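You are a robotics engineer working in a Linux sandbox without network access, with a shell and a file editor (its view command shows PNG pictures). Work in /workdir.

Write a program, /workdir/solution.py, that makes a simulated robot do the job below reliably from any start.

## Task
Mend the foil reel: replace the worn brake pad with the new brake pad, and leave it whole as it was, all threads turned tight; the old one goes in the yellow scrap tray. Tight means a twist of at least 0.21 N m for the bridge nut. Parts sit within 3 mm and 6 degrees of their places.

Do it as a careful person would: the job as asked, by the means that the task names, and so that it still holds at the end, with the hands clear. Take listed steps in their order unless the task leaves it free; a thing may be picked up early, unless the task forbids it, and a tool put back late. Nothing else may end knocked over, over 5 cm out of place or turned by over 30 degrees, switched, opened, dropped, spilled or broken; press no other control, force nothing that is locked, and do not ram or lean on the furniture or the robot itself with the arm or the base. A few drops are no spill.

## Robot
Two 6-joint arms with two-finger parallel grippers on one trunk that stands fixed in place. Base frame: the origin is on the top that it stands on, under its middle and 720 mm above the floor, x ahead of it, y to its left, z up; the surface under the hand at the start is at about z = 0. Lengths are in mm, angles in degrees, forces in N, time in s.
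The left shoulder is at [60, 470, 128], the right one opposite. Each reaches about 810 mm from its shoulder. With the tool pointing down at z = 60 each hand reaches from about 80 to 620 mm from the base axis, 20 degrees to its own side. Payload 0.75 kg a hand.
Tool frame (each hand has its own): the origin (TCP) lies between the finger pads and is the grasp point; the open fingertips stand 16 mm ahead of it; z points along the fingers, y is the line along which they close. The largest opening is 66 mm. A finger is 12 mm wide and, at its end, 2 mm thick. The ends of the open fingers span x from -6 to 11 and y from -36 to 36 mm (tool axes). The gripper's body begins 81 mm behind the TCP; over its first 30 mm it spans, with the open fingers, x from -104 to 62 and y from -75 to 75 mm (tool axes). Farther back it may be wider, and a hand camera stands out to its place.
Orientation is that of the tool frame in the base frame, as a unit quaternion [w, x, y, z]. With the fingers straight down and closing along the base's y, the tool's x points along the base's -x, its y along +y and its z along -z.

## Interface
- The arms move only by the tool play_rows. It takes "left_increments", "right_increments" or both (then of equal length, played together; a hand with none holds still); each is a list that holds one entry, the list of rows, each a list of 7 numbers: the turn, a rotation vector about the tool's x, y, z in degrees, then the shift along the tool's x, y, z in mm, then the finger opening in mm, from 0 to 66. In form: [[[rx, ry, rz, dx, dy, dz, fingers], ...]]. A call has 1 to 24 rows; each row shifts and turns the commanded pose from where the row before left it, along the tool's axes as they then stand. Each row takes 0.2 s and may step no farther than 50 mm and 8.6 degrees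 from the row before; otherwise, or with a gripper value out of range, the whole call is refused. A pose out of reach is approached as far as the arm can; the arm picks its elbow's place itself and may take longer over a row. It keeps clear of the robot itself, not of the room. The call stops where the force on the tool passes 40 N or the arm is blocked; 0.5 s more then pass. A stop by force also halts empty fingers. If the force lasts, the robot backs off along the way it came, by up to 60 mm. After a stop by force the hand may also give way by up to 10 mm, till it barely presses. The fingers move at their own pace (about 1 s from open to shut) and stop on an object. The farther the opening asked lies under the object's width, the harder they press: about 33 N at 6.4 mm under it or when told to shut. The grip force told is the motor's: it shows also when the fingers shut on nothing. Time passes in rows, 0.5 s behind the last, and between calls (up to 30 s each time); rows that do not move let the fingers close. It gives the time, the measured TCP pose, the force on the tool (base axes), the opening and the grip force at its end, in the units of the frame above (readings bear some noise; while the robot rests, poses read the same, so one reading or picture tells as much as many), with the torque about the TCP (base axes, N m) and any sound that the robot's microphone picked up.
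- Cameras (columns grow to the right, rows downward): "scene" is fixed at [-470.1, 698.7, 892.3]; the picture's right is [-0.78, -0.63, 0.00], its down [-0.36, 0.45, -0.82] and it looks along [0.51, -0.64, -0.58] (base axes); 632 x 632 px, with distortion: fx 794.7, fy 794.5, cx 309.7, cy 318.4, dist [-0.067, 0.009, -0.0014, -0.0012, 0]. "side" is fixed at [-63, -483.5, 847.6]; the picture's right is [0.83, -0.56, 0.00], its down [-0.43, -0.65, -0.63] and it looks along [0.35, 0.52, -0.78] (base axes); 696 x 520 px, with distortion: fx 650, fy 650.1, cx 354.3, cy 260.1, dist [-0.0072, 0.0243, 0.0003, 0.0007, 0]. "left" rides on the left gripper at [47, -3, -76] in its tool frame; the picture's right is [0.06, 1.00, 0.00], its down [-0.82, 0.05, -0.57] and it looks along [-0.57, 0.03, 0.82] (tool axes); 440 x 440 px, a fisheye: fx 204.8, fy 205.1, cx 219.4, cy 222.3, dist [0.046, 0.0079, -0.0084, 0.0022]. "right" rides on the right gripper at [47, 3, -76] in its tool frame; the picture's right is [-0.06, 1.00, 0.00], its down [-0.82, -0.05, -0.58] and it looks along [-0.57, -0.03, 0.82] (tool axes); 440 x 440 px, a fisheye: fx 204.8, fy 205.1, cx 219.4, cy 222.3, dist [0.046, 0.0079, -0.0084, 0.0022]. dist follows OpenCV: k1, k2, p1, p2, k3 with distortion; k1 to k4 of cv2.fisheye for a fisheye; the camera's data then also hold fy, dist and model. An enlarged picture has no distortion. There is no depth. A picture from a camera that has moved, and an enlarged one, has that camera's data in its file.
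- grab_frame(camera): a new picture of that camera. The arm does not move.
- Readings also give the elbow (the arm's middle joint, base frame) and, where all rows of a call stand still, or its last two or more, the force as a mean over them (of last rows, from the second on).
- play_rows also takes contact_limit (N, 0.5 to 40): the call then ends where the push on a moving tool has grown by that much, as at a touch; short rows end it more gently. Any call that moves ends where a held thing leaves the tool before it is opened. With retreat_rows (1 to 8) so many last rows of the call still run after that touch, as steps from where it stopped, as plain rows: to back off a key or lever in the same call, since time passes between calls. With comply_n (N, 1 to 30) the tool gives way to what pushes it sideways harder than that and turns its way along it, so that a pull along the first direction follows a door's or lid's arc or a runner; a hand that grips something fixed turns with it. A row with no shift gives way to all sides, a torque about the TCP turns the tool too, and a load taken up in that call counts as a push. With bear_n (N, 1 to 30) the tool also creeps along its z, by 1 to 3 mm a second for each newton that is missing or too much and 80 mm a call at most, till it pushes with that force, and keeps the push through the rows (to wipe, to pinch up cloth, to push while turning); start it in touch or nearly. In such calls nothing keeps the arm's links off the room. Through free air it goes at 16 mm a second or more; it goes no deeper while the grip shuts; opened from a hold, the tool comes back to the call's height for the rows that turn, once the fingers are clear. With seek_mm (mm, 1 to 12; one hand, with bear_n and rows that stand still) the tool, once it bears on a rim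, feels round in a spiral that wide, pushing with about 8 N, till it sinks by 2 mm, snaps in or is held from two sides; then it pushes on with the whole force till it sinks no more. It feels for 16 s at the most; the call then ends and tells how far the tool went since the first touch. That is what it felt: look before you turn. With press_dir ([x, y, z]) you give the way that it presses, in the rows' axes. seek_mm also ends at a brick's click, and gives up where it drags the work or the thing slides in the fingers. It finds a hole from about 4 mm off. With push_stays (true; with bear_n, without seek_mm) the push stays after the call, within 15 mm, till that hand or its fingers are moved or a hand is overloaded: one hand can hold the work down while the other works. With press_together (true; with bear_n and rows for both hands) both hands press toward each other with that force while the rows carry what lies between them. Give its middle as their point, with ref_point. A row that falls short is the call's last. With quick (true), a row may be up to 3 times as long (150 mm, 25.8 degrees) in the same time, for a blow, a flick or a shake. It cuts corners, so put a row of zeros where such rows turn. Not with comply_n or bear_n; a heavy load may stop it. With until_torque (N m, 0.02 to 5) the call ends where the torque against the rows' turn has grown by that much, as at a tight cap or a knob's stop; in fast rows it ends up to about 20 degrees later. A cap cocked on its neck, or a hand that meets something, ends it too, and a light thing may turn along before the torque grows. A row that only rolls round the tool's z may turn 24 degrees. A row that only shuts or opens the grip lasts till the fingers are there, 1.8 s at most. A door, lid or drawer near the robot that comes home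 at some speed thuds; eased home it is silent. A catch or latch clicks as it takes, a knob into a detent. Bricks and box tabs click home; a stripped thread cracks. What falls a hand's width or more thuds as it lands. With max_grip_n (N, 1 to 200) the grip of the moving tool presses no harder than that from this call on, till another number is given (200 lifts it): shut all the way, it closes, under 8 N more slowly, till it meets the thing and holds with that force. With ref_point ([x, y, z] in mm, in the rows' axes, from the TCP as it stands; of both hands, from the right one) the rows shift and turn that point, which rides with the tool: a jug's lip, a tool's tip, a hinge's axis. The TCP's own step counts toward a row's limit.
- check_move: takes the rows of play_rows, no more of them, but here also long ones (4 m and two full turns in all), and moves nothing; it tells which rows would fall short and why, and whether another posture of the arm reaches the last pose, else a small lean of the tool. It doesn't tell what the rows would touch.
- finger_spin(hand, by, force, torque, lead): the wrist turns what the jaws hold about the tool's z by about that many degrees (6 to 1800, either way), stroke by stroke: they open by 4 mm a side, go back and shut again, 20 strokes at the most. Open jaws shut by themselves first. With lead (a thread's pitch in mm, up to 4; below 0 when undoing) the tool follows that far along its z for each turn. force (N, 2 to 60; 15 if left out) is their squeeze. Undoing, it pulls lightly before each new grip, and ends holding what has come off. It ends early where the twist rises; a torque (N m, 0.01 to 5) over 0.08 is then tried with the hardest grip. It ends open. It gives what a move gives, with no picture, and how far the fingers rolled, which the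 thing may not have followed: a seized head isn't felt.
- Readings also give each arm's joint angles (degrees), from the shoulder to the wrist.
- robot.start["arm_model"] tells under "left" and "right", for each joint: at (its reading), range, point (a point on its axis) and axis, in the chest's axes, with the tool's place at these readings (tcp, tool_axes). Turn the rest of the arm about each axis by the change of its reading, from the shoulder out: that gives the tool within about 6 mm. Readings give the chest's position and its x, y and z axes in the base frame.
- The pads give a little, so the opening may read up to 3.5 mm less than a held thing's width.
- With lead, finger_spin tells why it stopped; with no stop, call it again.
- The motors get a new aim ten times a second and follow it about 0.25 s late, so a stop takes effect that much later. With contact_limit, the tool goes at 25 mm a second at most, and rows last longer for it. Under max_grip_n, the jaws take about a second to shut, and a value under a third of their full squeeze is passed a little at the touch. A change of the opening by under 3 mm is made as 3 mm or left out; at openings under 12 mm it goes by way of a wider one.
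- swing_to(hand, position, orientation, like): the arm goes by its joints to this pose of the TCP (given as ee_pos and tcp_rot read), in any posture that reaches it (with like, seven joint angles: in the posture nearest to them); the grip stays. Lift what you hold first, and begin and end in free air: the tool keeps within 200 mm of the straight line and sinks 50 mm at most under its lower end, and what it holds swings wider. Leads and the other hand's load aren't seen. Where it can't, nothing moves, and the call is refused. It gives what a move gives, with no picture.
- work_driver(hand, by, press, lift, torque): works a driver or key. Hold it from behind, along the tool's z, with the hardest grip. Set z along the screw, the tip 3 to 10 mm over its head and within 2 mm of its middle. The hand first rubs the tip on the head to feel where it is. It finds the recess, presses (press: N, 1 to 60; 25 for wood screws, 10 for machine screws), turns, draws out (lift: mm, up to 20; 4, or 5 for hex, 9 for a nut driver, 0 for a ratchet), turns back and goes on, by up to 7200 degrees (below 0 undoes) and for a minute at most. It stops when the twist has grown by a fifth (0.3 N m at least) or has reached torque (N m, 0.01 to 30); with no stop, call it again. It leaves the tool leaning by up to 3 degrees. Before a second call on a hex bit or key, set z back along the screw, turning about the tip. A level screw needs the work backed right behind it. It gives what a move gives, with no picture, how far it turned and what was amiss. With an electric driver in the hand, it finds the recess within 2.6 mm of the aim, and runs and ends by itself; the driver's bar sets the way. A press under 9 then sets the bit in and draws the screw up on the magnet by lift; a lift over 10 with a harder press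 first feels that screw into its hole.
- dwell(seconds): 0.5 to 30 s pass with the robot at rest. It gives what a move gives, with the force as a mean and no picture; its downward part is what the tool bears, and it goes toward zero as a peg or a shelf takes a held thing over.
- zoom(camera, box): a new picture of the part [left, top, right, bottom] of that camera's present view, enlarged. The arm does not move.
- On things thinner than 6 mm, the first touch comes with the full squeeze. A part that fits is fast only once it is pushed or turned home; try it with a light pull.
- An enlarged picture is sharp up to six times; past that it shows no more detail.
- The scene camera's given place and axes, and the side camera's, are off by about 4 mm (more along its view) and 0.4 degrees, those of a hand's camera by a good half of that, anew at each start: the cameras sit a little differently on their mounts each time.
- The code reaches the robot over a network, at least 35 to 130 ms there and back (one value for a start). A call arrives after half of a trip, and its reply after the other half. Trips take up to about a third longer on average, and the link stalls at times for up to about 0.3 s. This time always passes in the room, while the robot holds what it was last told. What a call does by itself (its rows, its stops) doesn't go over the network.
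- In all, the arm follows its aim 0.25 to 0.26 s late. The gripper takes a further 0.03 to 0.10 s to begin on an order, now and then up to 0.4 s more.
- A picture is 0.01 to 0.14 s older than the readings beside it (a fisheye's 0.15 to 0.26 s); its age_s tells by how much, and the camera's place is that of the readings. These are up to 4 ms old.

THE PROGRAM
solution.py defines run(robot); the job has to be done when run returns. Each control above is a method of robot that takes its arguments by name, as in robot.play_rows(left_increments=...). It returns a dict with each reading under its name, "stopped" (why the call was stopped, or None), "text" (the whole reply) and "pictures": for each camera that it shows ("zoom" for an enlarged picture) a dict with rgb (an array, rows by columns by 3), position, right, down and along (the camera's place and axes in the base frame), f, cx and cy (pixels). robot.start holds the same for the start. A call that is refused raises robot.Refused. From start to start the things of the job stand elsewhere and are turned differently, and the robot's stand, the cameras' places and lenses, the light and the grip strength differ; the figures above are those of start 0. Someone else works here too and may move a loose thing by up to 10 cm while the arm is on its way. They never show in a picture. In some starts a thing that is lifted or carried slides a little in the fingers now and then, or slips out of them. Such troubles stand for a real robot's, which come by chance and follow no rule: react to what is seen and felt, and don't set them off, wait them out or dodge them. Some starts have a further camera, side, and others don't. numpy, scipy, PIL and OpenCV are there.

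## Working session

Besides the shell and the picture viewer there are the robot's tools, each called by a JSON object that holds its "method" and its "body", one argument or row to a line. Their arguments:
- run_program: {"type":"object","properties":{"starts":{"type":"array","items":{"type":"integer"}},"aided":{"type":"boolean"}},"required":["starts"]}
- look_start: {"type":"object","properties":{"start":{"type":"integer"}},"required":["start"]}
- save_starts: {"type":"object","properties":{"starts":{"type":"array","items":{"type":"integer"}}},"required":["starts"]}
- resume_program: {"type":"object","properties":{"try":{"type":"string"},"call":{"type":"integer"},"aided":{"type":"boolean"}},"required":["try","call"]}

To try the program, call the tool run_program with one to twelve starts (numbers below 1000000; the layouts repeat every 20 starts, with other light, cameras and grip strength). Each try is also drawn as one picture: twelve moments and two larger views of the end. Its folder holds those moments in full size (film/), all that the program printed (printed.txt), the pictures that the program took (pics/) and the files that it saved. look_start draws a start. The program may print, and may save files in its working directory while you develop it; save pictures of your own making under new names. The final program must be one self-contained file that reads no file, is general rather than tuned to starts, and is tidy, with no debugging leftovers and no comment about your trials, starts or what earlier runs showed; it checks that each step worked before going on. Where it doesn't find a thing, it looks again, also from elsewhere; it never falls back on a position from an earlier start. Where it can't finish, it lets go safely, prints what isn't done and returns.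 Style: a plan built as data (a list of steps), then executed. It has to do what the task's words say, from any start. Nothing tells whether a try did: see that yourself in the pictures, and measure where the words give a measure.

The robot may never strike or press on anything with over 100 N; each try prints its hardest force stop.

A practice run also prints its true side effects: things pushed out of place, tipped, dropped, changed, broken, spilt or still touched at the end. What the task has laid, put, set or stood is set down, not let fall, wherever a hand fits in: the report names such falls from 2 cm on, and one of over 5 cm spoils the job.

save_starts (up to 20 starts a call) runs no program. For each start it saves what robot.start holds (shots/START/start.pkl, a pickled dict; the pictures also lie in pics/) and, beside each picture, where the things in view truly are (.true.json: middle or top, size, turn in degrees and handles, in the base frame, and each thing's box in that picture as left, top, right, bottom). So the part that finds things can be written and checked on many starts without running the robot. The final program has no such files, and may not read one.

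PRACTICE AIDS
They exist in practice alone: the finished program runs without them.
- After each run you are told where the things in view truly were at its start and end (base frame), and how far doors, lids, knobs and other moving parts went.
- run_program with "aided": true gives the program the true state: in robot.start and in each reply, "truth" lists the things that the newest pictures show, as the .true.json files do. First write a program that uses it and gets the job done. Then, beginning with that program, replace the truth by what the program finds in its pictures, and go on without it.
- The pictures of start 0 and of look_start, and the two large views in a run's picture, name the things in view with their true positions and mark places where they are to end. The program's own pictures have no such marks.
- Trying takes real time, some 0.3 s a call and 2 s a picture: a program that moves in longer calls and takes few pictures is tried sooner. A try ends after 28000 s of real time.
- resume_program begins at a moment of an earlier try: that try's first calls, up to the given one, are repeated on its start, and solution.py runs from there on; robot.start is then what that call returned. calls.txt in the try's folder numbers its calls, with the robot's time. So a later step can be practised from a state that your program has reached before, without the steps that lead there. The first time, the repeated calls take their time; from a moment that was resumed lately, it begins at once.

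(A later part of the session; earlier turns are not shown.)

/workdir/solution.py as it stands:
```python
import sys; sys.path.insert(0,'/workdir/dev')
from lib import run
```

```bash
cd /workdir; grep -B12 -A14 'flange sticks' runs/041_start210/log.txt | cut -c1-200; grep -B16 'left nut is tight' runs/041_start203/log.txt | cut -c1-220;  grep -B12 'right nut is tight' runs/041_start203/log.txt | cut -c1-220; for s in 202 215 219 201 208; do echo $s; grep 'take bridge\|put bridge\|draw' runs/041_start$s/log.txt | cut -c1-100; done
```

```text
#428 load flange [0.1 0.4 -0.3 0.7 -0.4 -0.0] [199.8 261.1 68.2 0.2 -1.1 -1.0] T[([200.0, 263.0, 75.0], -95.0, 0)] sup 0.82 n 94
#428 put flange reel left 1.07 0 [181.2 -51.2 82.0 0.0 0.0 0.1] 40.06 [72.8 35.5 48.7 8.2 94.6 107.4]
#428 way 1 1 [1, 1] [40.1, 25.5]
#430 learn left [0.2 0.1 0.1 0.1 -0.0 -0.1] sup 0.75 n 361
#430 load flange [-0.0 -0.1 0.4 -0.4 0.6 -0.0] [179.1 -50.2 142.8 0.6 0.2 -0.0] T[([178.0, -49.0, 150.0], -94.0, 1)] sup 0.76 n 94
#432 learn left [-0.2 0.3 -0.2 0.1 -0.0 -0.0] sup 0.71 n 374
#432 load flange [0.0 0.0 -0.1 0.0 0.0 0.0] [180.5 -53.4 128.4 -0.0 -0.1 -0.1] T[([179.0, -52.0, 136.0], -94.0, 1)] sup 0.77 n 94
#439 mouth (0, 0) [0.2 0.2 5.7 -0.4 0.2 -0.2] T[([181.0, -50.0, 128.0], -95.0, 2)]
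#440 enter 6.50 0 [-0.5 0.7 -5.9 -0.2 -0.0 -0.1] [2.2, -5.5, 2.5] T[([180.0, -50.0, 116.0], -95.0, 2)]
#441 sink 99.00 3 [-0.6 0.9 -1.3 -0.3 -0.2 -0.2] [1.2, -6.9, 3.4]
#442 sink 82.00 3 [-0.4 0.9 6.1 -0.4 -0.1 -0.1] [-2.7, 5.8, 5.7]
#443 sink 82.00 8 [-0.1 0.6 5.5 -1.1 -0.1 0.1] [0.7, -4.3, 13.8]
#443 PRINT bring flange reel: the flange sticks
#445 put flange reel left 2.42 -20 [181.2 -51.2 82.0 0.0 0.0 -19.9] 20.06 [72.8 39.3 42.1 8.3 100.4 88.0]
#447 learn left [0.1 0.2 -0.0 0.1 0.0 -0.2] sup 0.68 n 391
#447 load flange [-0.1 -0.1 -5.4 0.3 -0.0 0.0] [181.1 -49.3 146.5 0.3 -0.2 -19.9] T[([180.0, -48.0, 153.0], -115.0, 1)] sup 0.75 n 95
#449 learn left [-0.1 0.1 0.1 0.0 -0.0 0.0] sup 0.71 n 395
#449 load flange [0.0 0.0 -0.1 0.2 0.1 0.0] [182.2 -52.1 128.4 0.3 -0.2 -20.1] T[([181.0, -51.0, 135.0], -115.0, 1)] sup 0.77 n 95
#452 mouth (0, 0) [0.5 0.1 3.8 -0.3 0.0 -0.2] T[([181.0, -50.0, 132.0], -115.0, 0)]
#453 enter 6.50 0 [-0.7 1.1 -5.9 0.2 0.1 -0.2] [4.7, -14.2, 1.6] T[([180.0, -49.0, 122.0], -115.0, 1)]
#454 sink 99.00 3 [-0.8 1.1 -3.0 0.1 -0.1 -0.2] [5.5, -14.3, 2.2]
#455 sink 82.00 3 [-0.4 0.9 0.9 -0.2 -0.1 -0.2] [0.1, -2.9, 2.5]
#458 learn left [-0.2 -0.1 -0.1 0.0 0.0 -0.1] sup 0.70 n 437
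#458 tip flange [-0.1 0.7 0.6 -0.8 1.4 -0.0] T[([180.0, -49.0, 89.0], -115.0, 0)] sup 0.71 n 107
#458 ===== 13 ('bring', 'spring', 'reel') t 704.20 613.40 cpu 54.23
#458 take spring left 6.32 50 50.00 7.18 [51.2 11.6 102.6 7.9 67.0 91.9]
#461 sight spring [-0.1 1.4 -0.8 0.2 0.1 0.0] [279.7 142.7 -2.3 0.8 -0.5 0.0] T[([279.0, 143.0, 8.0], -90.0, 0)] sup 0.72 n 63
#512 clamp left nut 26.70 27.30
#514 turn -330 True -329.61 127.21 [-0.1 0.3 -0.3 -0.4 -0.3 0.0] 26.70 0.11 [0.8, 1.5, 5.1] T[([280.0, 130.0, 134.0], 12.0, 0), ([194.0, -140.0, 7.0], -169.0, 0)]
#519 clamp left nut 26.40 32.30
#521 turn -330 True -329.30 126.07 [0.8 -0.3 0.8 -0.2 -0.1 0.0] 26.40 0.11 [-0.1, -1.4, 10.2] T[([280.0, 130.0, 133.0], 41.0, 0), ([194.0, -140.0, 7.0], -169.0, 0)]
#525 clamp left nut 26.70 32.90
#526 turn -330 True -329.51 124.92 [0.1 0.1 0.4 -0.2 -0.0 0.0] 26.40 0.13 [0.5, -2.2, 0.2] T[([280.0, 130.0, 131.0], 71.0, 0), ([194.0, -140.0, 7.0], -169.0, 0)]
#531 clamp left nut 26.70 26.50
#532 turn -330 True -329.61 123.78 [-0.3 0.5 -1.4 0.3 0.1 0.0] 26.70 0.10 [1.0, -0.4, 5.1] T[([280.0, 130.0, 130.0], 101.0, 0), ([194.0, -140.0, 7.0], -169.0, 0)]
#536 clamp left nut 26.70 33.20
#537 turn -330 True -329.35 122.64 [0.1 0.1 -1.5 -0.1 -0.1 0.0] 26.70 0.10 [1.5, -0.5, -1.3] T[([280.0, 130.0, 129.0], 131.0, 0), ([194.0, -140.0, 7.0], -169.0, 0)]
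#542 clamp left nut 26.70 27.10
#544 turn -330 False -193.11 122.00 [0.2 -0.1 -0.4 -0.3 -0.0 0.0] 26.70 -0.26 [2.5, -3.1, 3.1] T[([280.0, 130.0, 128.0], -62.0, 0), ([194.0, -140.0, 7.0], -169.0, 0)]
#548 clamp left nut 27.00 27.30
#549 turn -4 True -3.12 122.00 [0.6 -0.1 -0.5 -0.3 -0.2 0.0] 27.00 0.35 [-0.2, -1.0, 0.2] T[([280.0, 130.0, 128.0], -62.0, 0), ([194.0, -140.0, 7.0], -169.0, 0)]
#550 turn -4 True -4.21 122.00 [0.7 -0.3 -0.5 -0.5 -0.1 0.0] 27.00 0.27 [-2.4, 0.7, 1.2] T[([280.0, 130.0, 128.0], -62.0, 0), ([194.0, -140.0, 7.0], -169.0, 0)]
#551 turn -4 True -4.38 122.00 [0.5 -0.2 -0.5 -0.3 -0.1 0.0] 26.70 0.22 [1.1, -3.1, 3.1] T[([280.0, 130.0, 128.0], -62.0, 0), ([194.0, -140.0, 7.0], -169.0, 0)]
#551 PRINT the left nut is tight at 0.28 N m
#613 clamp right nut 26.40 32.40
#614 turn -330 True -329.17 124.93 [0.3 1.2 0.1 0.3 -0.1 0.0] 26.40 0.14 [-1.6, -3.5, 1.3] T[([280.0, 130.0, 128.0], -62.0, 0), ([280.0, -30.0, 131.0], -48.0, 0)]
#620 clamp right nut 26.70 32.90
#621 turn -330 True -329.52 123.79 [0.2 -2.0 -0.1 -0.5 0.4 0.0] 26.70 0.08 [-0.8, -4.3, 0.9] T[([280.0, 130.0, 128.0], -62.0, 0), ([280.0, -30.0, 130.0], -18.0, 0)]
#624 clamp right nut 26.70 26.60
#625 turn -330 True -329.15 122.65 [0.2 -1.6 -0.3 -0.3 0.4 0.0] 26.40 0.11 [2.0, -0.2, 3.2] T[([280.0, 130.0, 128.0], -62.0, 0), ([280.0, -30.0, 129.0], 11.0, 0)]
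#629 clamp right nut 26.70 26.90
#631 turn -330 False -194.96 122.00 [0.4 -0.8 -0.8 -0.2 0.0 -0.0] 26.70 -0.23 [0.6, 1.6, -0.3] T[([280.0, 130.0, 128.0], -62.0, 0), ([280.0, -30.0, 128.0], 176.0, 0)]
#638 clamp right nut 27.00 27.30
#639 turn -4 True -3.08 122.00 [0.3 0.4 0.4 0.1 0.2 -0.0] 27.00 0.37 [-1.1, -6.6, -0.3] T[([280.0, 130.0, 128.0], -62.0, 0), ([280.0, -30.0, 128.0], 176.0, 0)]
#640 turn -4 True -4.54 122.00 [0.4 0.5 0.4 0.1 0.1 -0.0] 27.00 0.31 [-1.7, -5.9, 0.3] T[([280.0, 130.0, 128.0], -62.0, 0), ([280.0, -30.0, 128.0], 176.0, 0)]
#641 turn -4 True -3.90 122.00 [0.5 0.6 0.5 0.1 0.1 -0.0] 26.70 0.28 [-2.1, -6.9, -0.2] T[([280.0, 130.0, 128.0], -62.0, 0), ([280.0, -30.0, 128.0], 176.0, 0)]
#641 PRINT the right nut is tight at 0.31 N m
202
#235 take bridge bar right 53.33 0 -89.91 42.29 [75.0 -2.7 115.5 29.7 28.6 143.6]
#249 draw 4 113.82 114.61 [1.6 0.8 3.1 0.0 0.6 -0.5] [-1.3 0.6 2.2 -0.3 5.8 -0.2] [0.4, -0.6, -7.6] 
#251 draw 8 119.76 120.65 [1.8 0.9 8.9 0.5 0.6 -0.8] [-0.9 0.8 8.2 -0.3 5.4 -0.4] [0.6, 0.5, -6.5] T
#253 draw 12 123.78 126.24 [1.8 1.0 13.6 0.4 0.6 -0.9] [-0.9 0.7 13.0 -0.9 5.0 -0.3] [-0.1, -0.2, -6
#255 draw 16 126.28 129.31 [1.6 1.1 16.5 0.3 0.6 -0.8] [-1.1 0.8 15.8 -1.1 4.5 -0.2] [1.4, 0.8, -6.1
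#257 draw 20 129.93 133.21 [1.5 1.1 20.3 0.4 0.5 -0.7] [-1.2 0.9 19.6 -1.2 4.1 -0.0] [0.3, 0.2, -7.2
#259 draw 38 148.85 151.84 [0.4 1.6 39.2 0.6 1.0 -0.6] [-2.5 1.5 38.3 -1.1 4.2 0.1] [0.4, 0.4, -6.9]
#260 put bridge bar table right 0.31 0 [360.0 -420.0 0.0 0.0 0.0 30.0] -60.28 [-13.1 15.6 107.9 28.3
#565 take bridge bar right 33.73 0 -59.90 41.52 [-17.5 19.0 102.8 27.0 90.2 32.3]
#579 put bridge bar reel right 7.96 0 [136.6 7.9 112.0 -0.0 2.0 0.1] -90.07 [75.0 -9.3 122.9 25.8 26
215
#225 take bridge bar left 27.69 0 89.86 42.00 [74.8 -12.0 125.7 21.9 28.3 147.6]
#240 draw 4 113.91 114.42 [0.1 1.0 2.7 0.1 0.0 0.4] [0.2 -0.3 2.2 0.2 -0.1 0.1] [1.1, -0.6, -7.0] T[
#242 draw 8 119.67 120.74 [-0.8 0.3 8.5 -0.3 0.4 0.6] [-0.7 -1.0 8.2 -0.4 0.2 0.3] [-1.9, -0.1, -6.2
#244 draw 12 122.44 123.33 [-0.6 0.7 11.2 -0.3 0.5 0.5] [-0.5 -0.7 10.9 -0.3 0.3 0.3] [0.3, -0.9, -5
#246 draw 16 127.59 127.80 [0.0 0.1 15.9 -0.3 0.5 0.5] [0.1 -1.3 15.7 -0.1 0.2 0.2] [-0.9, -0.2, -6.
#248 draw 20 132.24 132.26 [-0.1 0.0 20.6 -0.2 0.2 0.5] [-0.0 -1.4 20.3 0.0 -0.1 0.2] [-0.6, 0.5, -7
#250 draw 38 150.98 151.91 [-0.7 -0.7 39.5 -0.5 0.5 0.6] [-0.6 -2.1 39.4 -0.3 0.1 0.3] [-0.6, -0.4, 
#251 put bridge bar table left 1.04 0 [360.0 420.0 0.0 0.0 0.0 -30.0] 60.13 [-11.9 16.9 106.2 27.6 8
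#534 take bridge bar left 18.87 0 59.63 42.17 [-12.9 18.0 104.8 27.7 90.7 37.8]
#547 put bridge bar reel left 2.31 0 [128.3 52.4 112.0 0.0 0.0 -0.1] 90.05 [74.1 -13.6 127.5 23.4 28
219
#235 take bridge bar right 45.93 0 -90.36 42.15 [74.7 -3.2 116.0 28.8 29.2 151.7]
#248 draw 4 115.84 118.06 [1.2 -1.1 5.5 0.1 0.5 -0.5] [-0.1 -1.0 5.0 -0.8 4.0 0.0] [-0.4, 0.4, -6.7]
#250 draw 8 119.74 121.63 [-0.0 0.3 9.2 0.3 0.9 -0.3] [-1.6 0.7 8.7 -0.7 4.1 0.1] [0.0, -1.0, -6.5] 
#252 draw 12 123.53 126.33 [1.5 0.1 13.4 0.0 0.5 -0.3] [0.1 0.2 12.9 -1.0 3.4 0.1] [0.8, 1.2, -6.6] 
#254 draw 16 125.17 128.25 [1.1 -0.7 15.2 0.0 0.4 -0.3] [-0.2 -0.5 14.7 -1.1 3.1 0.1] [-0.3, 1.2, -5
#256 draw 20 130.19 133.00 [0.5 0.2 20.1 0.1 0.8 -0.2] [-1.0 0.4 19.6 -1.0 3.1 0.3] [1.3, 1.4, -6.9]
#258 draw 38 149.80 151.96 [1.4 -0.9 39.3 0.4 0.4 -0.6] [0.4 -0.7 38.9 -0.8 2.4 -0.1] [2.0, 0.6, -6.
#259 put bridge bar table right 0 0 [320.0 -400.0 0.0 0.0 0.0 60.0] -30.12 [-1.3 17.9 103.8 19.7 97.
#545 take bridge bar right 29.54 0 -29.91 41.64 [-3.0 18.5 103.7 19.4 96.1 27.0]
#558 put bridge bar reel right 8.54 0 [136.4 4.6 112.0 0.0 2.0 -0.4] -90.25 [75.0 -5.4 118.4 26.3 28
201
#145 take bridge bar left 12.81 0 -90.01 0.00 [73.2 15.2 81.6 3.4 82.1 -13.4]
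#158 draw 4 116.86 117.84 [-0.5 -0.1 5.3 -0.3 0.1 0.1] [-0.3 -0.7 5.3 -0.4 0.2 -0.1] [0.7, -1.2, -6.
#160 draw 8 120.89 121.43 [-1.0 -0.2 9.2 -0.1 0.3 0.1] [-0.9 -0.8 9.2 -0.2 0.4 -0.1] [-1.5, 7.3, -4.
#162 draw 12 123.03 123.06 [-1.1 0.0 11.1 0.0 0.3 0.1] [-1.0 -0.5 11.0 0.0 0.4 -0.1] [-2.1, 7.8, -4.
#164 draw 16 129.09 129.65 [-1.1 -0.6 17.3 0.1 0.2 0.0] [-1.0 -1.1 17.4 0.2 0.3 -0.1] [0.5, -1.3, -5
#166 draw 20 133.48 133.56 [-0.7 -0.2 21.4 -0.1 0.0 -0.0] [-0.5 -0.8 21.5 0.0 0.2 -0.2] [0.5, -1.6, 
#168 draw 38 150.64 150.76 [-0.8 1.0 38.6 -0.0 0.0 -0.0] [-0.6 0.4 38.7 -0.0 0.2 -0.2] [-0.5, -1.6, 
#169 put bridge bar table left 4.52 0 [400.0 400.0 0.0 -0.0 -0.0 -120.0] 150.32 [9.1 3.1 114.3 3.8 6
#471 take bridge bar left 5.49 0 150.19 0.22 [9.7 3.4 113.7 3.7 61.8 163.4]
#485 put bridge bar reel left 0.39 0 [178.4 45.1 112.0 0.0 0.0 -0.0] -89.95 [73.2 15.1 81.7 3.5 81.8
208
#148 take bridge bar right 16.12 0 -89.94 0.00 [74.8 16.2 80.2 -2.4 83.6 164.8]
#163 draw 4 114.33 114.80 [0.6 0.8 3.1 -0.1 -0.1 0.1] [-0.3 -0.2 2.6 -0.2 -0.1 -0.0] [1.2, 0.0, -6.2
#165 draw 8 117.42 117.99 [0.4 0.5 6.2 -0.2 -0.0 0.1] [-0.5 -0.4 5.7 -0.2 -0.0 -0.0] [0.3, -0.3, -5.
#167 draw 12 124.20 124.71 [0.2 0.8 12.9 -0.2 -0.0 0.1] [-0.8 -0.1 12.5 -0.2 -0.1 -0.0] [0.4, -0.4, 
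#169 draw 16 126.15 126.69 [-0.1 -0.1 14.8 -0.3 -0.0 0.1] [-1.0 -1.0 14.4 -0.2 -0.2 -0.0] [0.9, 3.3,
#171 draw 20 132.86 133.39 [0.6 0.5 21.5 0.2 -0.2 0.1] [-0.2 -0.3 21.1 0.2 -0.5 -0.0] [0.2, 1.2, -4.
#173 draw 38 150.28 150.63 [0.3 0.4 39.0 0.3 -0.2 0.1] [-0.5 -0.3 38.5 0.1 -0.6 -0.0] [0.5, -0.5, -4
#174 put bridge bar table right 1.97 0 [380.0 -420.0 0.0 0.0 0.0 -60.0] -149.69 [9.2 -2.5 120.8 -1.5
#467 take bridge bar right 6.00 0 29.93 0.39 [10.0 -1.3 119.9 -2.5 62.0 -19.7]
#481 put bridge bar reel right 3.58 0 [190.4 -43.7 112.0 0.0 0.0 0.1] 89.69 [74.8 16.6 79.7 -2.4 84.
```

```bash
cd /workdir; cat dev/en.py | head -30; cat dev/st.py | head -40; cd dev; python en.py 041; python st.py 041
```

```text
import glob,re,sys,collections
S=collections.defaultdict(list)
for f in sorted(sum([glob.glob(f'/workdir/runs/{p}_*/log.txt') for p in sys.argv[1:]],[])):
    r=f.split('/')[-2][1:].replace('start',''); cur=None
    for l in open(f):
        m=re.match(r'#(\d+) put (.*) reel (\w+) ',l)
        if m: cur=[r+'#'+m[1]]; S[m[2].replace('left ','').replace('right ','')].append(cur)
        m=re.match(r'#\d+ enter (\S+) (\S+) \[(\S+) (\S+) (\S+)',l)
        if m: cur.append(f's{float(m[2]):.0f}({m[3]},{m[4]},{m[5]})')
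for k,v in S.items():
    print(k,len(v),collections.Counter(len(c)-1 for c in v))
    for c in v:
        if len(c)>2: print('   ',' '.join(c))
import glob,re,collections,sys,numpy as np
D=collections.defaultdict(list)
names='left nut|right nut|bridge bar|spring|flange|foil roll|hub|worn pad|new pad|scrap tray|left|right|reel|leaflet'
for f in sorted(sum([glob.glob(f'/workdir/runs/{p}_*/log.txt') for p in sys.argv[1:]],[])):
    r=f.split('/')[-2][1:].replace('start','')
    for l in open(f):
        m=re.match(rf'#(\d+) (learn|sight|load|tip) ({names}) .*sup ([\d.]+) n (\d+)',l)
        if m: D[m[2],m[3].replace('left ','').replace('right ','')].append((float(m[4]),r+'#'+m[1]))
        m=re.match(rf'#(\d+) search ({names}) (\d) \w+ ([\d.]+) \[(\S+) (\S+) .*T(.*)',l)
        if m:
            ts=[t[0] for t in eval(m[7]) if t[0]]
            good=any(np.hypot(t[0]-float(m[5]),t[1]-float(m[6]))<15 for t in ts)
            D['search'+('1' if m[3]=='1' else 'N')+('+' if good else '-'),m[2].replace('left ','').replace('right ','')].append((float(m[4])*(1 if good else -1),r+'#'+m[1]))
for k in sorted(D):
    v=sorted(D[k]); print(k,len(v),'med %.2f'%np.median([a for a,_ in v]),' '.join(f'{a:.2f}({b})' for a,b in v[:6]))
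new pad 12 Counter({1: 11, 2: 1})
    41_207#299 s0(0.5,-1.8,-2.3) s3(0.1,-0.7,-6.5)
hub 12 Counter({1: 10, 3: 2})
    41_203#334 s0(0.8,0.6,-2.4) s3(1.0,0.5,-2.3) s4(0.1,0.2,-5.8)
    41_206#334 s0(1.3,0.0,-1.1) s3(-1.4,-0.3,-3.3) s4(-0.8,0.0,-6.4)
foil roll 12 Counter({1: 5, 2: 5, 3: 2})
    41_201#386 s0(-0.2,1.0,-0.9) s3(0.2,-1.5,-1.2) s4(3.0,-1.2,-6.2)
    41_204#381 s0(1.5,-0.6,-2.3) s3(0.5,-0.7,-6.8)
    41_206#383 s0(2.3,2.6,-0.6) s3(0.3,0.1,-1.1) s4(-0.5,-0.1,-4.9)
    41_209#367 s0(-0.4,-0.5,-3.0) s3(0.1,-1.0,-3.9)
    41_210#400 s0(0.0,-2.4,-0.4) s3(0.1,1.3,-7.3)
    41_215#459 s0(1.3,0.3,-2.5) s3(-0.5,-0.5,-4.7)
    41_219#470 s0(-0.7,-1.8,-2.7) s3(-0.7,-1.6,-4.7)
flange 13 Counter({1: 10, 2: 2, 3: 1})
    41_205#406 s0(-0.1,-0.7,-2.0) s3(1.2,-0.8,0.1) s4(0.2,-0.5,-3.5)
    41_207#402 s0(0.3,0.4,-3.1) s3(0.7,-1.3,-3.8)
    41_209#397 s0(0.0,-1.2,-2.8) s3(0.3,-0.7,-5.0)
spring 12 Counter({1: 8, 2: 4})
    41_202#548 s0(-0.5,0.6,-3.2) s3(-0.0,0.5,-6.7)
    41_205#443 s0(-0.6,-0.3,-2.7) s3(-0.0,0.5,-5.5)
    41_209#433 s0(0.7,-0.8,-2.7) s3(0.7,-0.3,-5.8)
    41_215#517 s0(-1.3,-2.4,-1.1) s3(-0.2,0.6,-6.6)
bridge bar 12 Counter({1: 6, 3: 3, 2: 2, 4: 1})
    41_202#579 s0(2.0,3.1,0.7) s3(-1.0,-0.1,-1.1) s4(-1.3,-0.5,-6.9)
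    41_203#456 s0(0.7,1.0,-3.2) s3(0.2,0.2,-4.6)
    41_205#467 s0(1.1,-2.5,-1.2) s3(-0.2,0.9,-5.7)
    41_209#463 s0(0.9,-0.0,-1.8) s3(0.9,0.0,-2.0) s4(0.2,-0.7,-5.0)
    41_215#547 s0(2.1,-4.5,0.8) s3(1.4,0.6,-2.7) s4(1.2,0.3,-5.7) s0(-0.1,-0.2,-7.9)
    41_219#558 s0(1.4,2.5,0.3) s3(-1.0,0.3,-2.4) s4(-1.2,0.3,-7.2)
nut 24 Counter({1: 20, 2: 4})
    41_201#610 s0(-1.0,0.2,-3.0) s3(-0.6,-0.3,-6.6)
    41_204#579 s0(-0.3,0.6,-2.5) s3(0.1,0.7,-4.5)
    41_207#570 s0(-0.0,2.2,0.3) s3(0.5,-0.6,-6.2)
    41_208#513 s0(0.1,-1.2,-2.4) s3(0.1,-1.1,-4.1)
('learn', 'left') 353 med 0.71 0.48(41_207#574) 0.54(41_202#30) 0.55(41_204#583) 0.55(41_210#539) 0.55(41_210#541) 0.55(41_215#550)
('learn', 'right') 242 med 0.73 0.51(41_205#596) 0.52(41_215#361) 0.54(41_219#372) 0.55(41_201#288) 0.56(41_203#589) 0.58(41_206#603)
('load', 'bridge bar') 146 med 0.79 0.62(41_206#162) 0.65(41_203#164) 0.65(41_206#463) 0.66(41_203#456) 0.67(41_204#170) 0.69(41_204#474)
('load', 'flange') 62 med 0.78 0.67(41_201#421) 0.71(41_203#406) 0.71(41_215#301) 0.72(41_203#210) 0.72(41_215#299) 0.72(41_215#485)
('load', 'foil roll') 60 med 0.79 0.67(41_201#389) 0.67(41_210#402) 0.67(41_210#404) 0.68(41_201#391) 0.69(41_210#400) 0.73(41_201#250)
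('load', 'hub') 59 med 0.71 0.58(41_215#432) 0.59(41_215#347) 0.64(41_202#355) 0.65(41_202#441) 0.65(41_205#265) 0.65(41_205#347)
('load', 'new pad') 36 med 0.81 0.72(41_215#402) 0.73(41_201#325) 0.74(41_201#321) 0.74(41_215#398) 0.74(41_215#400) 0.76(41_208#321)
('load', 'nut') 120 med 0.74 0.58(41_208#517) 0.63(41_207#574) 0.64(41_208#515) 0.65(41_205#129) 0.65(41_207#572) 0.66(41_201#612)
('load', 'spring') 60 med 0.68 0.55(41_207#188) 0.57(41_207#190) 0.58(41_204#452) 0.59(41_203#431) 0.60(41_201#199) 0.60(41_204#450)
('load', 'worn pad') 24 med 0.78 0.67(41_202#377) 0.70(41_201#298) 0.72(41_203#279) 0.72(41_219#380) 0.73(41_205#287) 0.74(41_215#369)
('search1+', 'foil roll') 1 med 0.82 0.82(41_208#386)
('search1+', 'hub') 1 med 0.82 0.82(41_210#290)
('search1+', 'new pad') 12 med 0.84 0.80(41_207#28) 0.81(41_208#27) 0.84(41_201#27) 0.84(41_204#27) 0.84(41_205#28) 0.84(41_210#27)
('search1+', 'scrap tray') 12 med 0.85 0.84(41_201#24) 0.85(41_202#24) 0.85(41_203#24) 0.85(41_205#25) 0.85(41_206#24) 0.85(41_208#24)
('search1+', 'spring') 2 med 0.58 0.40(41_202#539) 0.77(41_202#539)
('searchN+', 'foil roll') 1 med 0.82 0.82(41_208#384)
('searchN+', 'hub') 1 med 0.81 0.81(41_210#287)
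('searchN+', 'leaflet') 11 med 0.80 0.77(41_202#22) 0.77(41_209#22) 0.78(41_207#23) 0.78(41_219#22) 0.79(41_206#22) 0.80(41_205#23)
('searchN+', 'new pad') 12 med 0.84 0.81(41_210#24) 0.83(41_203#24) 0.83(41_208#24) 0.84(41_201#24) 0.84(41_204#24) 0.84(41_205#25)
('searchN+', 'reel') 12 med 0.74 0.63(41_215#6) 0.68(41_201#6) 0.69(41_209#6) 0.72(41_205#7) 0.74(41_203#6) 0.74(41_207#7)
('searchN+', 'scrap tray') 12 med 0.83 0.78(41_207#23) 0.79(41_206#22) 0.80(41_201#22) 0.80(41_208#22) 0.81(41_209#22) 0.83(41_203#22)
('searchN+', 'spring') 1 med 0.70 0.70(41_202#537)
('searchN-', 'leaflet') 1 med -0.83 -0.83(41_204#22)
('sight', 'bridge bar') 36 med 0.84 0.80(41_203#448) 0.80(41_208#184) 0.82(41_203#170) 0.82(41_203#446) 0.82(41_204#466) 0.82(41_205#462)
('sight', 'flange') 36 med 0.80 0.73(41_208#234) 0.73(41_208#412) 0.74(41_215#479) 0.76(41_210#419) 0.76(41_219#493) 0.77(41_205#398)
('sight', 'foil roll') 38 med 0.81 0.05(41_208#379) 0.76(41_203#242) 0.76(41_204#252) 0.76(41_204#372) 0.76(41_206#242) 0.76(41_206#371)
('sight', 'hub') 35 med 0.80 0.62(41_203#326) 0.66(41_205#335) 0.67(41_205#273) 0.69(41_205#337) 0.70(41_203#324) 0.71(41_203#266)
('sight', 'new pad') 24 med 0.84 0.78(41_215#388) 0.80(41_208#310) 0.80(41_208#312) 0.81(41_201#313) 0.81(41_201#315) 0.82(41_210#318)
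('sight', 'nut') 72 med 0.78 0.68(41_206#580) 0.69(41_206#137) 0.69(41_206#578) 0.70(41_204#497) 0.70(41_209#563) 0.70(41_210#528)
('sight', 'scrap tray') 12 med 0.85 0.75(41_201#300) 0.76(41_203#281) 0.76(41_215#372) 0.76(41_219#382) 0.85(41_202#379) 0.85(41_204#290)
('sight', 'spring') 38 med 0.76 0.02(41_202#532) 0.70(41_204#437) 0.71(41_204#203) 0.71(41_208#210) 0.71(41_208#440) 0.72(41_203#419)
('sight', 'worn pad') 12 med 0.81 0.77(41_201#309) 0.77(41_206#290) 0.79(41_209#288) 0.80(41_207#288) 0.80(41_210#314) 0.80(41_215#381)
('tip', 'bridge bar') 12 med 0.84 0.75(41_215#579) 0.79(41_201#505) 0.81(41_207#480) 0.81(41_219#576) 0.83(41_205#482) 0.84(41_202#606)
('tip', 'flange') 12 med 0.80 0.71(41_210#458) 0.74(41_208#437) 0.75(41_219#516) 0.77(41_215#501) 0.78(41_203#414) 0.80(41_202#527)
('tip', 'foil roll') 13 med 0.83 0.80(41_201#403) 0.80(41_208#409) 0.80(41_210#416) 0.81(41_206#399) 0.81(41_215#474) 0.83(41_204#396)
('tip', 'hub') 12 med 0.81 0.75(41_205#370) 0.76(41_203#355) 0.79(41_215#447) 0.80(41_210#387) 0.80(41_219#458) 0.81(41_208#374)
('tip', 'new pad') 12 med 0.85 0.83(41_219#421) 0.84(41_203#320) 0.84(41_207#322) 0.84(41_215#418) 0.85(41_201#342) 0.85(41_204#336)
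('tip', 'nut') 96 med 0.75 0.61(41_207#583) 0.62(41_206#603) 0.64(41_201#698) 0.65(41_205#596) 0.65(41_208#616) 0.66(41_204#568)
('tip', 'spring') 12 med 0.77 0.67(41_209#450) 0.68(41_204#461) 0.68(41_206#451) 0.72(41_208#467) 0.72(41_210#490) 0.75(41_205#457)
```

```bash
cd /workdir; grep -n -B8 -A3 '#592 PRINT' runs/022_start0/log.txt | cut -c1-220; grep -A22 '^== 592' runs/022_start0/tap.txt | cut -c1-200;  grep -B6 -A6 '#563 PRINT' runs/024_start129/log.txt | cut -c1-220; grep -B4 -A8 'left the tool' runs/041_start210/log.txt | cut -c1-200; grep -h -A8 'stopped=.*left the tool' runs/041_start210/tap.txt runs/024_start129/tap.txt | cut -c1-200
```

```text
345-#581 ===== 17 ('bring', 'right nut', 'reel') t 954.90 822.30 cpu 57.24
346-#581 take right nut right 0.00 0 0.00 0.54 [40.7 2.3 114.5 2.4 63.3 41.6]
347-#582 way (0, 0) (0, 0) 0 [np.float64(9.9), np.float64(73.4)]
348-#583 way (0, 0) (0, 0) 0 [np.float64(76.2), np.float64(28.8)]
349-#585 sight right nut [1.3 0.4 0.2 -0.4 -0.0 -0.0] [320.4 -239.0 -0.1 -0.1 -0.5 0.0] T[([280.0, 30.0, 128.0], -109.0, 0), ([315.0, -241.0, 7.0], 127.0, 0)] sup 0.70 n 74
350-#587 sight right nut [-0.1 -0.1 -0.6 0.3 0.1 0.0] [320.4 -239.1 -0.7 0.3 -0.3 0.0] T[([280.0, 30.0, 128.0], -109.0, 0), ([315.0, -241.0, 7.0], 127.0, 0)] sup 0.58 n 74
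351-#590 at 0.80 [0.4 -0.5 1.0 -0.0 -0.1 0.1]
352-#591 clamp right nut 26.80 26.50
353:#592 PRINT bring right nut reel: the right arm was stopped in row 7 (right hand): the held thing left the tool
354-#598 search right nut 4 0.67 [316.0 -234.2 0.0 0.0 0.0 0.0] T[([280.0, 30.0, 128.0], -109.0, 0), ([312.0, -236.0, 7.0], 145.0, 0)]
355-#598 take right nut right 0.00 -20 -19.99 0.00 [41.7 2.9 113.7 2.5 63.9 62.4]
356-#598 way (0, 0) (0, 0) 0 [np.float64(30.8), np.float64(32.8)]
== 592 play_rows {'right_increments': 9} stopped=stopped in row 7 (right hand): the held thing left the tool; the commanded pose is now the measured one
time_s: 972.9
left_ee_pos: [231.0, 390.6, 222.6]
left_tcp_rot: [0.007, 0.25, 0.968, -0.011]
left_force: [0.1, -0.5, 0.4]
left_ft_torque: [0.04, 0.0, 0.07]
left_opening: 41.7
left_gripper_force: 0.0
left_joint angles: [23.8, -33.2, 0.0, 121.2, 1.1, 91.1, -5.3]
left_elbow: [-45.0, 516.2, 411.9]
right_ee_pos: [312.2, -243.4, 66.0]
right_tcp_rot: [-0.012, 0.016, 1.0, 0.015]
right_force: [-1.9, -1.5, 0.0]
right_ft_torque: [0.04, -0.06, -0.03]
right_opening: 18.7
right_gripper_force: 0.0
right_joint angles: [40.6, 4.5, 0.0, 117.1, 2.6, 58.3, 41.0]
right_elbow: [123.2, -415.8, 422.0]
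right joints allow a turn about the tool's z of: [130.0, -210.0]
chest position: [-0.0, 0.1, 128.0]
chest axes: [[1.0, 0.0, 0.0], [0.0, 1.0, 0.0], [0.0, 0.0, 1.0]]
stopped in row 7 (right hand): the held thing left the tool; the commanded pose is now the measured one
== 593 play_rows {'right_increments': 1, 'max_grip_n': 200} stopped=None
#548 ===== 17 ('bring', 'right nut', 'reel') t 849.20 721.40 cpu 54.95
#548 take right nut right 0.00 0 0.00 0.26 [55.1 1.5 115.9 -3.0 62.4 53.1]
#552 sight right nut [-0.7 0.5 -0.1 0.3 -0.2 0.0] [259.0 -198.8 1.7 0.1 -0.1 0.0] T[([230.0, 80.0, 128.0], -61.0, 0), ([256.0, -202.0, 7.0], -168.0, 0)] sup 0.66 n 72
#554 sight right nut [-0.2 -0.1 -1.1 -0.0 0.2 0.0] [258.8 -198.9 0.5 0.1 0.1 0.0] T[([230.0, 80.0, 128.0], -61.0, 0), ([256.0, -202.0, 7.0], -168.0, 0)] sup 0.62 n 72
#561 at [1.3 -0.6 0.7 0.2 -0.4 -0.0]
#562 clamp right nut 26.20 32.50
#563 PRINT bring right nut reel: the right arm was stopped in row 5 (right hand): the held thing left the tool
#570 search right nut 4 0.69 [257.5 -199.9 0.0 0.0 0.0 -0.0] T[([230.0, 80.0, 128.0], -61.0, 0), ([254.0, -203.0, 7.0], -157.0, 0)]
#572 search right nut 1 0.71 [257.4 -200.3 0.0 0.0 0.0 -0.0] T[([230.0, 80.0, 128.0], -61.0, 0), ([254.0, -203.0, 7.0], -157.0, 0)]
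#572 take right nut right 0.00 0 -0.02 0.00 [55.3 1.0 116.6 -2.9 62.1 53.2]
#574 sight right nut [-1.0 0.2 2.8 0.0 -0.1 -0.0] [256.4 -200.1 2.8 0.0 -0.1 -0.0] T[([230.0, 80.0, 128.0], -61.0, 0), ([254.0, -203.0, 7.0], -157.0, 0)] sup 0.68 n 72
#576 sight right nut [0.6 0.1 -1.4 0.3 0.0 0.0] [257.0 -200.0 1.4 0.3 -0.1 -0.0] T[([230.0, 80.0, 128.0], -61.0, 0), ([254.0, -203.0, 7.0], -157.0, 0)] sup 0.61 n 72
#580 at [-0.3 -0.3 0.1 -0.0 0.3 -0.1]
#222 learn left [0.2 0.2 -0.2 0.0 0.1 -0.1] sup 0.70 n 505
#224 learn left [0.2 0.2 -0.5 0.2 0.1 -0.0] sup 0.66 n 341
#229 at [0.2 0.3 0.2 -0.4 -0.1 0.0]
#230 clamp foil roll 52.40 32.20
#231 PRINT bring foil roll table: the left arm was stopped in row 14 (left hand): the held thing left the tool
#242 learn right [0.1 -0.7 0.2 -0.2 -0.1 0.1] sup 0.74 n 556
#242 tip foil roll [-0.0 -0.0 -0.8 0.2 0.4 0.0] T[([180.0, -50.0, 57.0], -96.0, 0)] sup 0.83 n 96
#242 take foil roll left 14.66 -120 -119.95 8.00 [74.0 34.9 45.2 5.8 96.8 -51.2]
#245 learn left [0.0 0.2 -0.2 -0.0 0.1 -0.1] sup 0.71 n 513
#247 learn left [0.0 -0.3 0.4 0.0 0.1 -0.0] sup 0.68 n 336
#254 at [-0.2 1.4 -1.7 0.3 0.2 -0.0]
#255 clamp foil roll 53.40 28.30
#257 load foil roll [-0.8 -2.0 1.4 -0.3 -0.1 -0.0] [180.4 -50.0 147.9 0.6 -0.2 0.3] T[([179.0, -49.0, 173.0], -96.0, 1)] sup 0.79 n 123
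--
#279 clamp hub 23.10 27.10
#281 load hub [0.6 0.4 0.6 -0.3 -0.2 -0.0] [181.0 -50.3 147.2 -0.4 -0.1 -0.2] T[([180.0, -49.0, 174.0], -91.0, 0)] sup 0.68 n 96
#281 put hub table left 12.99 0 [400.0 420.0 0.0 0.0 0.0 0.0] -120.00 [4.3 4.8 106.6 7.4 74.7 -124.1]
#281 way 2 1 [2, 1] [22.7, 43.5]
#282 PRINT bring hub table: the left arm was stopped in row 8 (left hand): the held thing left the tool
#287 search hub 4 False 0.81 [275.7 -96.7 0.0 0.0 0.0 -0.0] T[([274.0, -96.0, 27.0], -81.0, 0)]
#290 search hub 1 False 0.82 [275.6 -97.0 0.0 0.0 0.0 0.0] T[([274.0, -96.0, 27.0], -81.0, 0)]
#290 ===== 8 ('bring', 'worn pad', 'tray') t 475.90 479.40 cpu 46.38
#290 take worn pad right 12.13 0 0.05 17.00 [63.8 18.8 77.0 22.1 91.2 68.2]
#293 learn right [-0.6 -0.1 -0.2 0.0 0.2 0.1] sup 0.73 n 371
#295 learn right [0.1 -0.0 1.0 -0.1 -0.0 -0.1] sup 0.75 n 262
#300 at [0.4 0.3 -0.6 0.0 -0.2 0.1]
#301 clamp worn pad 49.00 27.60
== 231 play_rows {'left_increments': 15} stopped=stopped in row 14 (left hand): the held thing left the tool; the commanded pose is now the measured one
time_s: 395.1
left_ee_pos: [186.1, -39.0, 178.9]
left_tcp_rot: [0.005, 0.889, 0.455, -0.056]
left_force: [2.2, -6.0, 2.1]
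left_ft_torque: [0.08, -0.01, -0.01]
left_opening: 45.6
left_gripper_force: 0.1
left_joint angles: [73.7, 34.7, 0.0, 48.4, 6.2, 95.1, -51.4]
--
== 282 play_rows {'left_increments': 24} stopped=stopped in row 8 (left hand): the held thing left the tool; the commanded pose is now the measured one
time_s: 468.9
left_ee_pos: [276.2, 42.2, 219.5]
left_tcp_rot: [0.017, 0.893, 0.446, -0.055]
left_force: [3.7, -5.3, 3.6]
left_ft_torque: [0.07, 0.02, -0.01]
left_opening: 15.0
left_gripper_force: 0.0
left_joint angles: [60.5, 23.9, 0.0, 58.5, 6.4, 96.0, -65.6]
--
== 563 play_rows {'right_increments': 9} stopped=stopped in row 5 (right hand): the held thing left the tool; the commanded pose is now the measured one
time_s: 868.7
left_ee_pos: [231.1, 390.6, 223.3]
left_tcp_rot: [0.007, 0.251, 0.968, -0.009]
left_force: [1.4, -1.7, 1.2]
left_ft_torque: [0.09, 0.06, 0.03]
left_opening: 42.3
left_gripper_force: 0.1
left_joint angles: [23.9, -33.1, 0.0, 121.0, 0.9, 91.3, -5.3]
```

```bash
cd /workdir; ls; ls dev dev/src; wc -l dev/src/*.py; ls runs | tail -20; cat dev/build.py; cat dev/tail.py
```

```text
dev
lay.py
pics
runs
shots
solution.py
start0
dev:
__pycache__
ba.py
bias.py
build.py
cal1.pkl
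cal1.py
cal2.pkl
cal2.py
cal3.py
cal4.py
cal5.py
drop.py
ed.py
en.py
final_040.py
fing.py
fing2.py
fing3.py
h.py
handpic.py
handpic2.py
k0.py
lf.py
lib.py
lib_old.py
m0.py
mounts.pkl
plot.py
pm.py
s1.py
s2.py
s3.py
seq.py
src
src_022
src_023
src_026
src_030
src_036
src_old
st.py
stub_backup.py
sv.py
tail.py
tp.py
tq.py
tr.py
tri.py
ts.py
v0.py
w1.py
wall.py
x1.py
y1.py
y2.py
y3.py
y4.py
y5.py

dev/src:
a_geo.py
b_see.py
c_models.py
d_arm.py
e_plan.py
f_job.py
  184 dev/src/a_geo.py
  259 dev/src/b_see.py
  234 dev/src/c_models.py
  320 dev/src/d_arm.py
  256 dev/src/e_plan.py
  528 dev/src/f_job.py
 1781 total
033_start179
034_start179
035_start179
036_start179
037_start179
038_start179
039_start179
040_start199
041_start201
041_start202
041_start203
041_start204
041_start205
041_start206
041_start207
041_start208
041_start209
041_start210
041_start215
041_start219
"""build.py [final] [resume=PATH] [stop=N] [patch=CODE]"""
import glob,sys,re
src=''.join(open(f).read() for f in sorted(glob.glob('/workdir/dev/src/*.py')))
o=dict(a.split('=',1) for a in sys.argv[1:] if '=' in a)
dev=src+open('/workdir/dev/tail.py').read()+f"\nRESUME={o.get('resume')!r}\nSTOP={o.get('stop')}\nPATCH={o.get('patch','')!r}\n"
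open('/workdir/dev/lib.py','w').write(dev)
if 'final' in sys.argv:
    open('/workdir/solution.py','w').write(''.join(l for l in src.splitlines(True) if not l.rstrip().endswith('#D')))
elif 'lib' not in sys.argv:
    open('/workdir/solution.py','w').write("import sys; sys.path.insert(0,'/workdir/dev')\nfrom lib import run\n")


# ================= development tail
import sys, os, pickle
sys.path.insert(0, '/workdir/dev')
import h as H
DEV = dict(tap=None, n=0, t0=time.process_time(), f=None)
NAMES = {'reel': 'bridge bar', 'scrap tray': 'yellow', 'left nut': 'nut', 'right nut': 'nut', 'new pad': 'new brake', 'worn pad': 'worn'}

def fmt(a):
    if isinstance(a, (float, np.floating)): return f'{a:.2f}'
    if isinstance(a, np.ndarray): return '[' + ' '.join(f'{x:.1f}' for x in a.ravel()) + ']'
    return str(a)

def log(*a):
    tap = DEV['tap']
    line = (f'#{tap.n} ' if tap else '') + ' '.join(map(fmt, a))
    if DEV['f']: DEV['f'].write(line + '\n'); DEV['f'].flush()
    elif DEV.get('echo'): sys.stdout.write(line + '\n')

def truly(thing):
    tap = DEV['tap']
    if not tap or not tap.truth: return ''
    key = NAMES.get(thing.name, thing.name)
    return 'T' + str([(t.get('centre'), t.get('yaw'), t.get('tilt')) for t in tap.truth if key in t['name']])

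def note(view, fit, *a):
    DEV['n'] += 1
    tap = DEV['tap']; name = f'{tap.n if tap else 0:04d}_{a[0]}'
    log(*a, f'sup {fit.support:.2f} n {fit.count}')
    if tap:
        os.makedirs('fits', exist_ok=True)
        cv2.imwrite(f'fits/{name}.jpg', H.draw(view, [fit], 2)[:, :, ::-1], [1, 80])
        pickle.dump((a, dict(view.__dict__, rgb=None), cv2.imencode('.png', tap.pic['rgb'])[1], fit.pose), open(f'fits/{name}.pkl', 'wb'))

def trace(arm, attempt, miss, size):
    if DEV['tap']:
        with open('settle.txt', 'a') as f: f.write(' '.join(f'{x:.3f}' for x in [DEV['tap'].n, arm.sign, attempt, arm.load is not None, size, *miss, *arm.aim, *arm.q, *arm.trail]) + '\n')

def keep(thing, views):
    pass

_print = print
def print(*a):
    _print(*a); log('PRINT', *a)

def run(robot):
    robot = DEV['tap'] = H.Tap(robot); DEV['f'] = open('log.txt', 'w')
    first, job = 0, None
    if RESUME:
        first, job = H.load(robot, RESUME)
    exec(PATCH)
    job = job or Job(robot)
    for i, step in list(enumerate(PLAN))[first:STOP]:
        log('=====', i, step, 't', job.arms[0].reply['time_s'], job.arms[1].reply['time_s'], 'cpu', time.process_time() - DEV['t0'])
        ok = carry_out(job, step)
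        if not ok:
            print('Not done:', '; '.join(' '.join(step) for step in PLAN[i:]))
            job.give_up()
            return
        H.save(robot, f'{i + 1:02d}', (i + 1, job))
    print('The reel is mended.' if STOP is None else 'stopped as asked', 'cpu', round(time.process_time() - DEV['t0']))

FAULTS = {}
_lift_off = Job.lift_off
def lift_off(self, arm, part, hold):
    if FAULTS.get(part.name) and (part.where == 'reel' or FAULTS[part.name][0] < 0):
        h = abs(FAULTS[part.name].pop(0))
        arm.load, part.where, part.hold, part.dropped = part, 'hand', hold, False
        arm.move(raised(arm.pose, h), step=8, free=False)
        arm.set_grip(part.width + 3); arm.set_grip(max(part.width - 9, 12.5)); arm.look()
        print('TEST drop', part.name, h, truly(part))
        raise Trouble('test drop')
    _lift_off(self, arm, part, hold)
Job.lift_off = lift_off

def bar_test(job, *leans):
    global BAR_PULL, DRAW
    b = job.bench; bar = b.parts['bridge bar']
    for l in leans:
        p, y, c, o, BAR_PULL = map(float, l.split())
        Bar.leans_at = lambda s, T: [Lean(p, y, r, o) for r in {c, -c}]
        log('-----', l); b.failed.clear(); last = l is leans[-1]
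        DRAW = (4, 8, 12, 16, 20, 38) if last else (4, 8, 12, 16, 20)
        Job.lift_off = _lift_off if last else part_lift
        try:
            job.take(bar, 'table')
        except Trouble as e:
            print(l, e); job.recover()
        if bar.where != 'reel':
            print('bar is', bar.where); return
def part_lift(self, arm, part, hold):
    arm.load, part.where, part.hold, part.dropped = part, 'hand', hold, False
    start, trail = arm.pose, arm.trail
    self.draw_off(arm, part)
    arm.trail = trail; arm.move(start, step=3, free=False); self.let_go(arm, part, 'reel', part.pose)
Job.bar_test = bar_test

_play = Arm.play
def play(self, rows, aim, free, **o):
    r = _play(self, rows, aim, free, **o)
    if DEV['tap']:
        J = self.chain.forward(self.q)[1]
        tau = np.degrees(J[:3].T @ self.reply[self.side + '_force']) / 1000 + J[3:].T @ self.reply[self.side + '_ft_torque']
        with open('give.txt', 'a') as f: f.write(' '.join(f'{x:.3f}' for x in [DEV['tap'].n, self.sign, self.load is not None, *(self.aim - self.q), *tau, *self.trail, *self.q]) + '\n')
    return r
Arm.play = play
```

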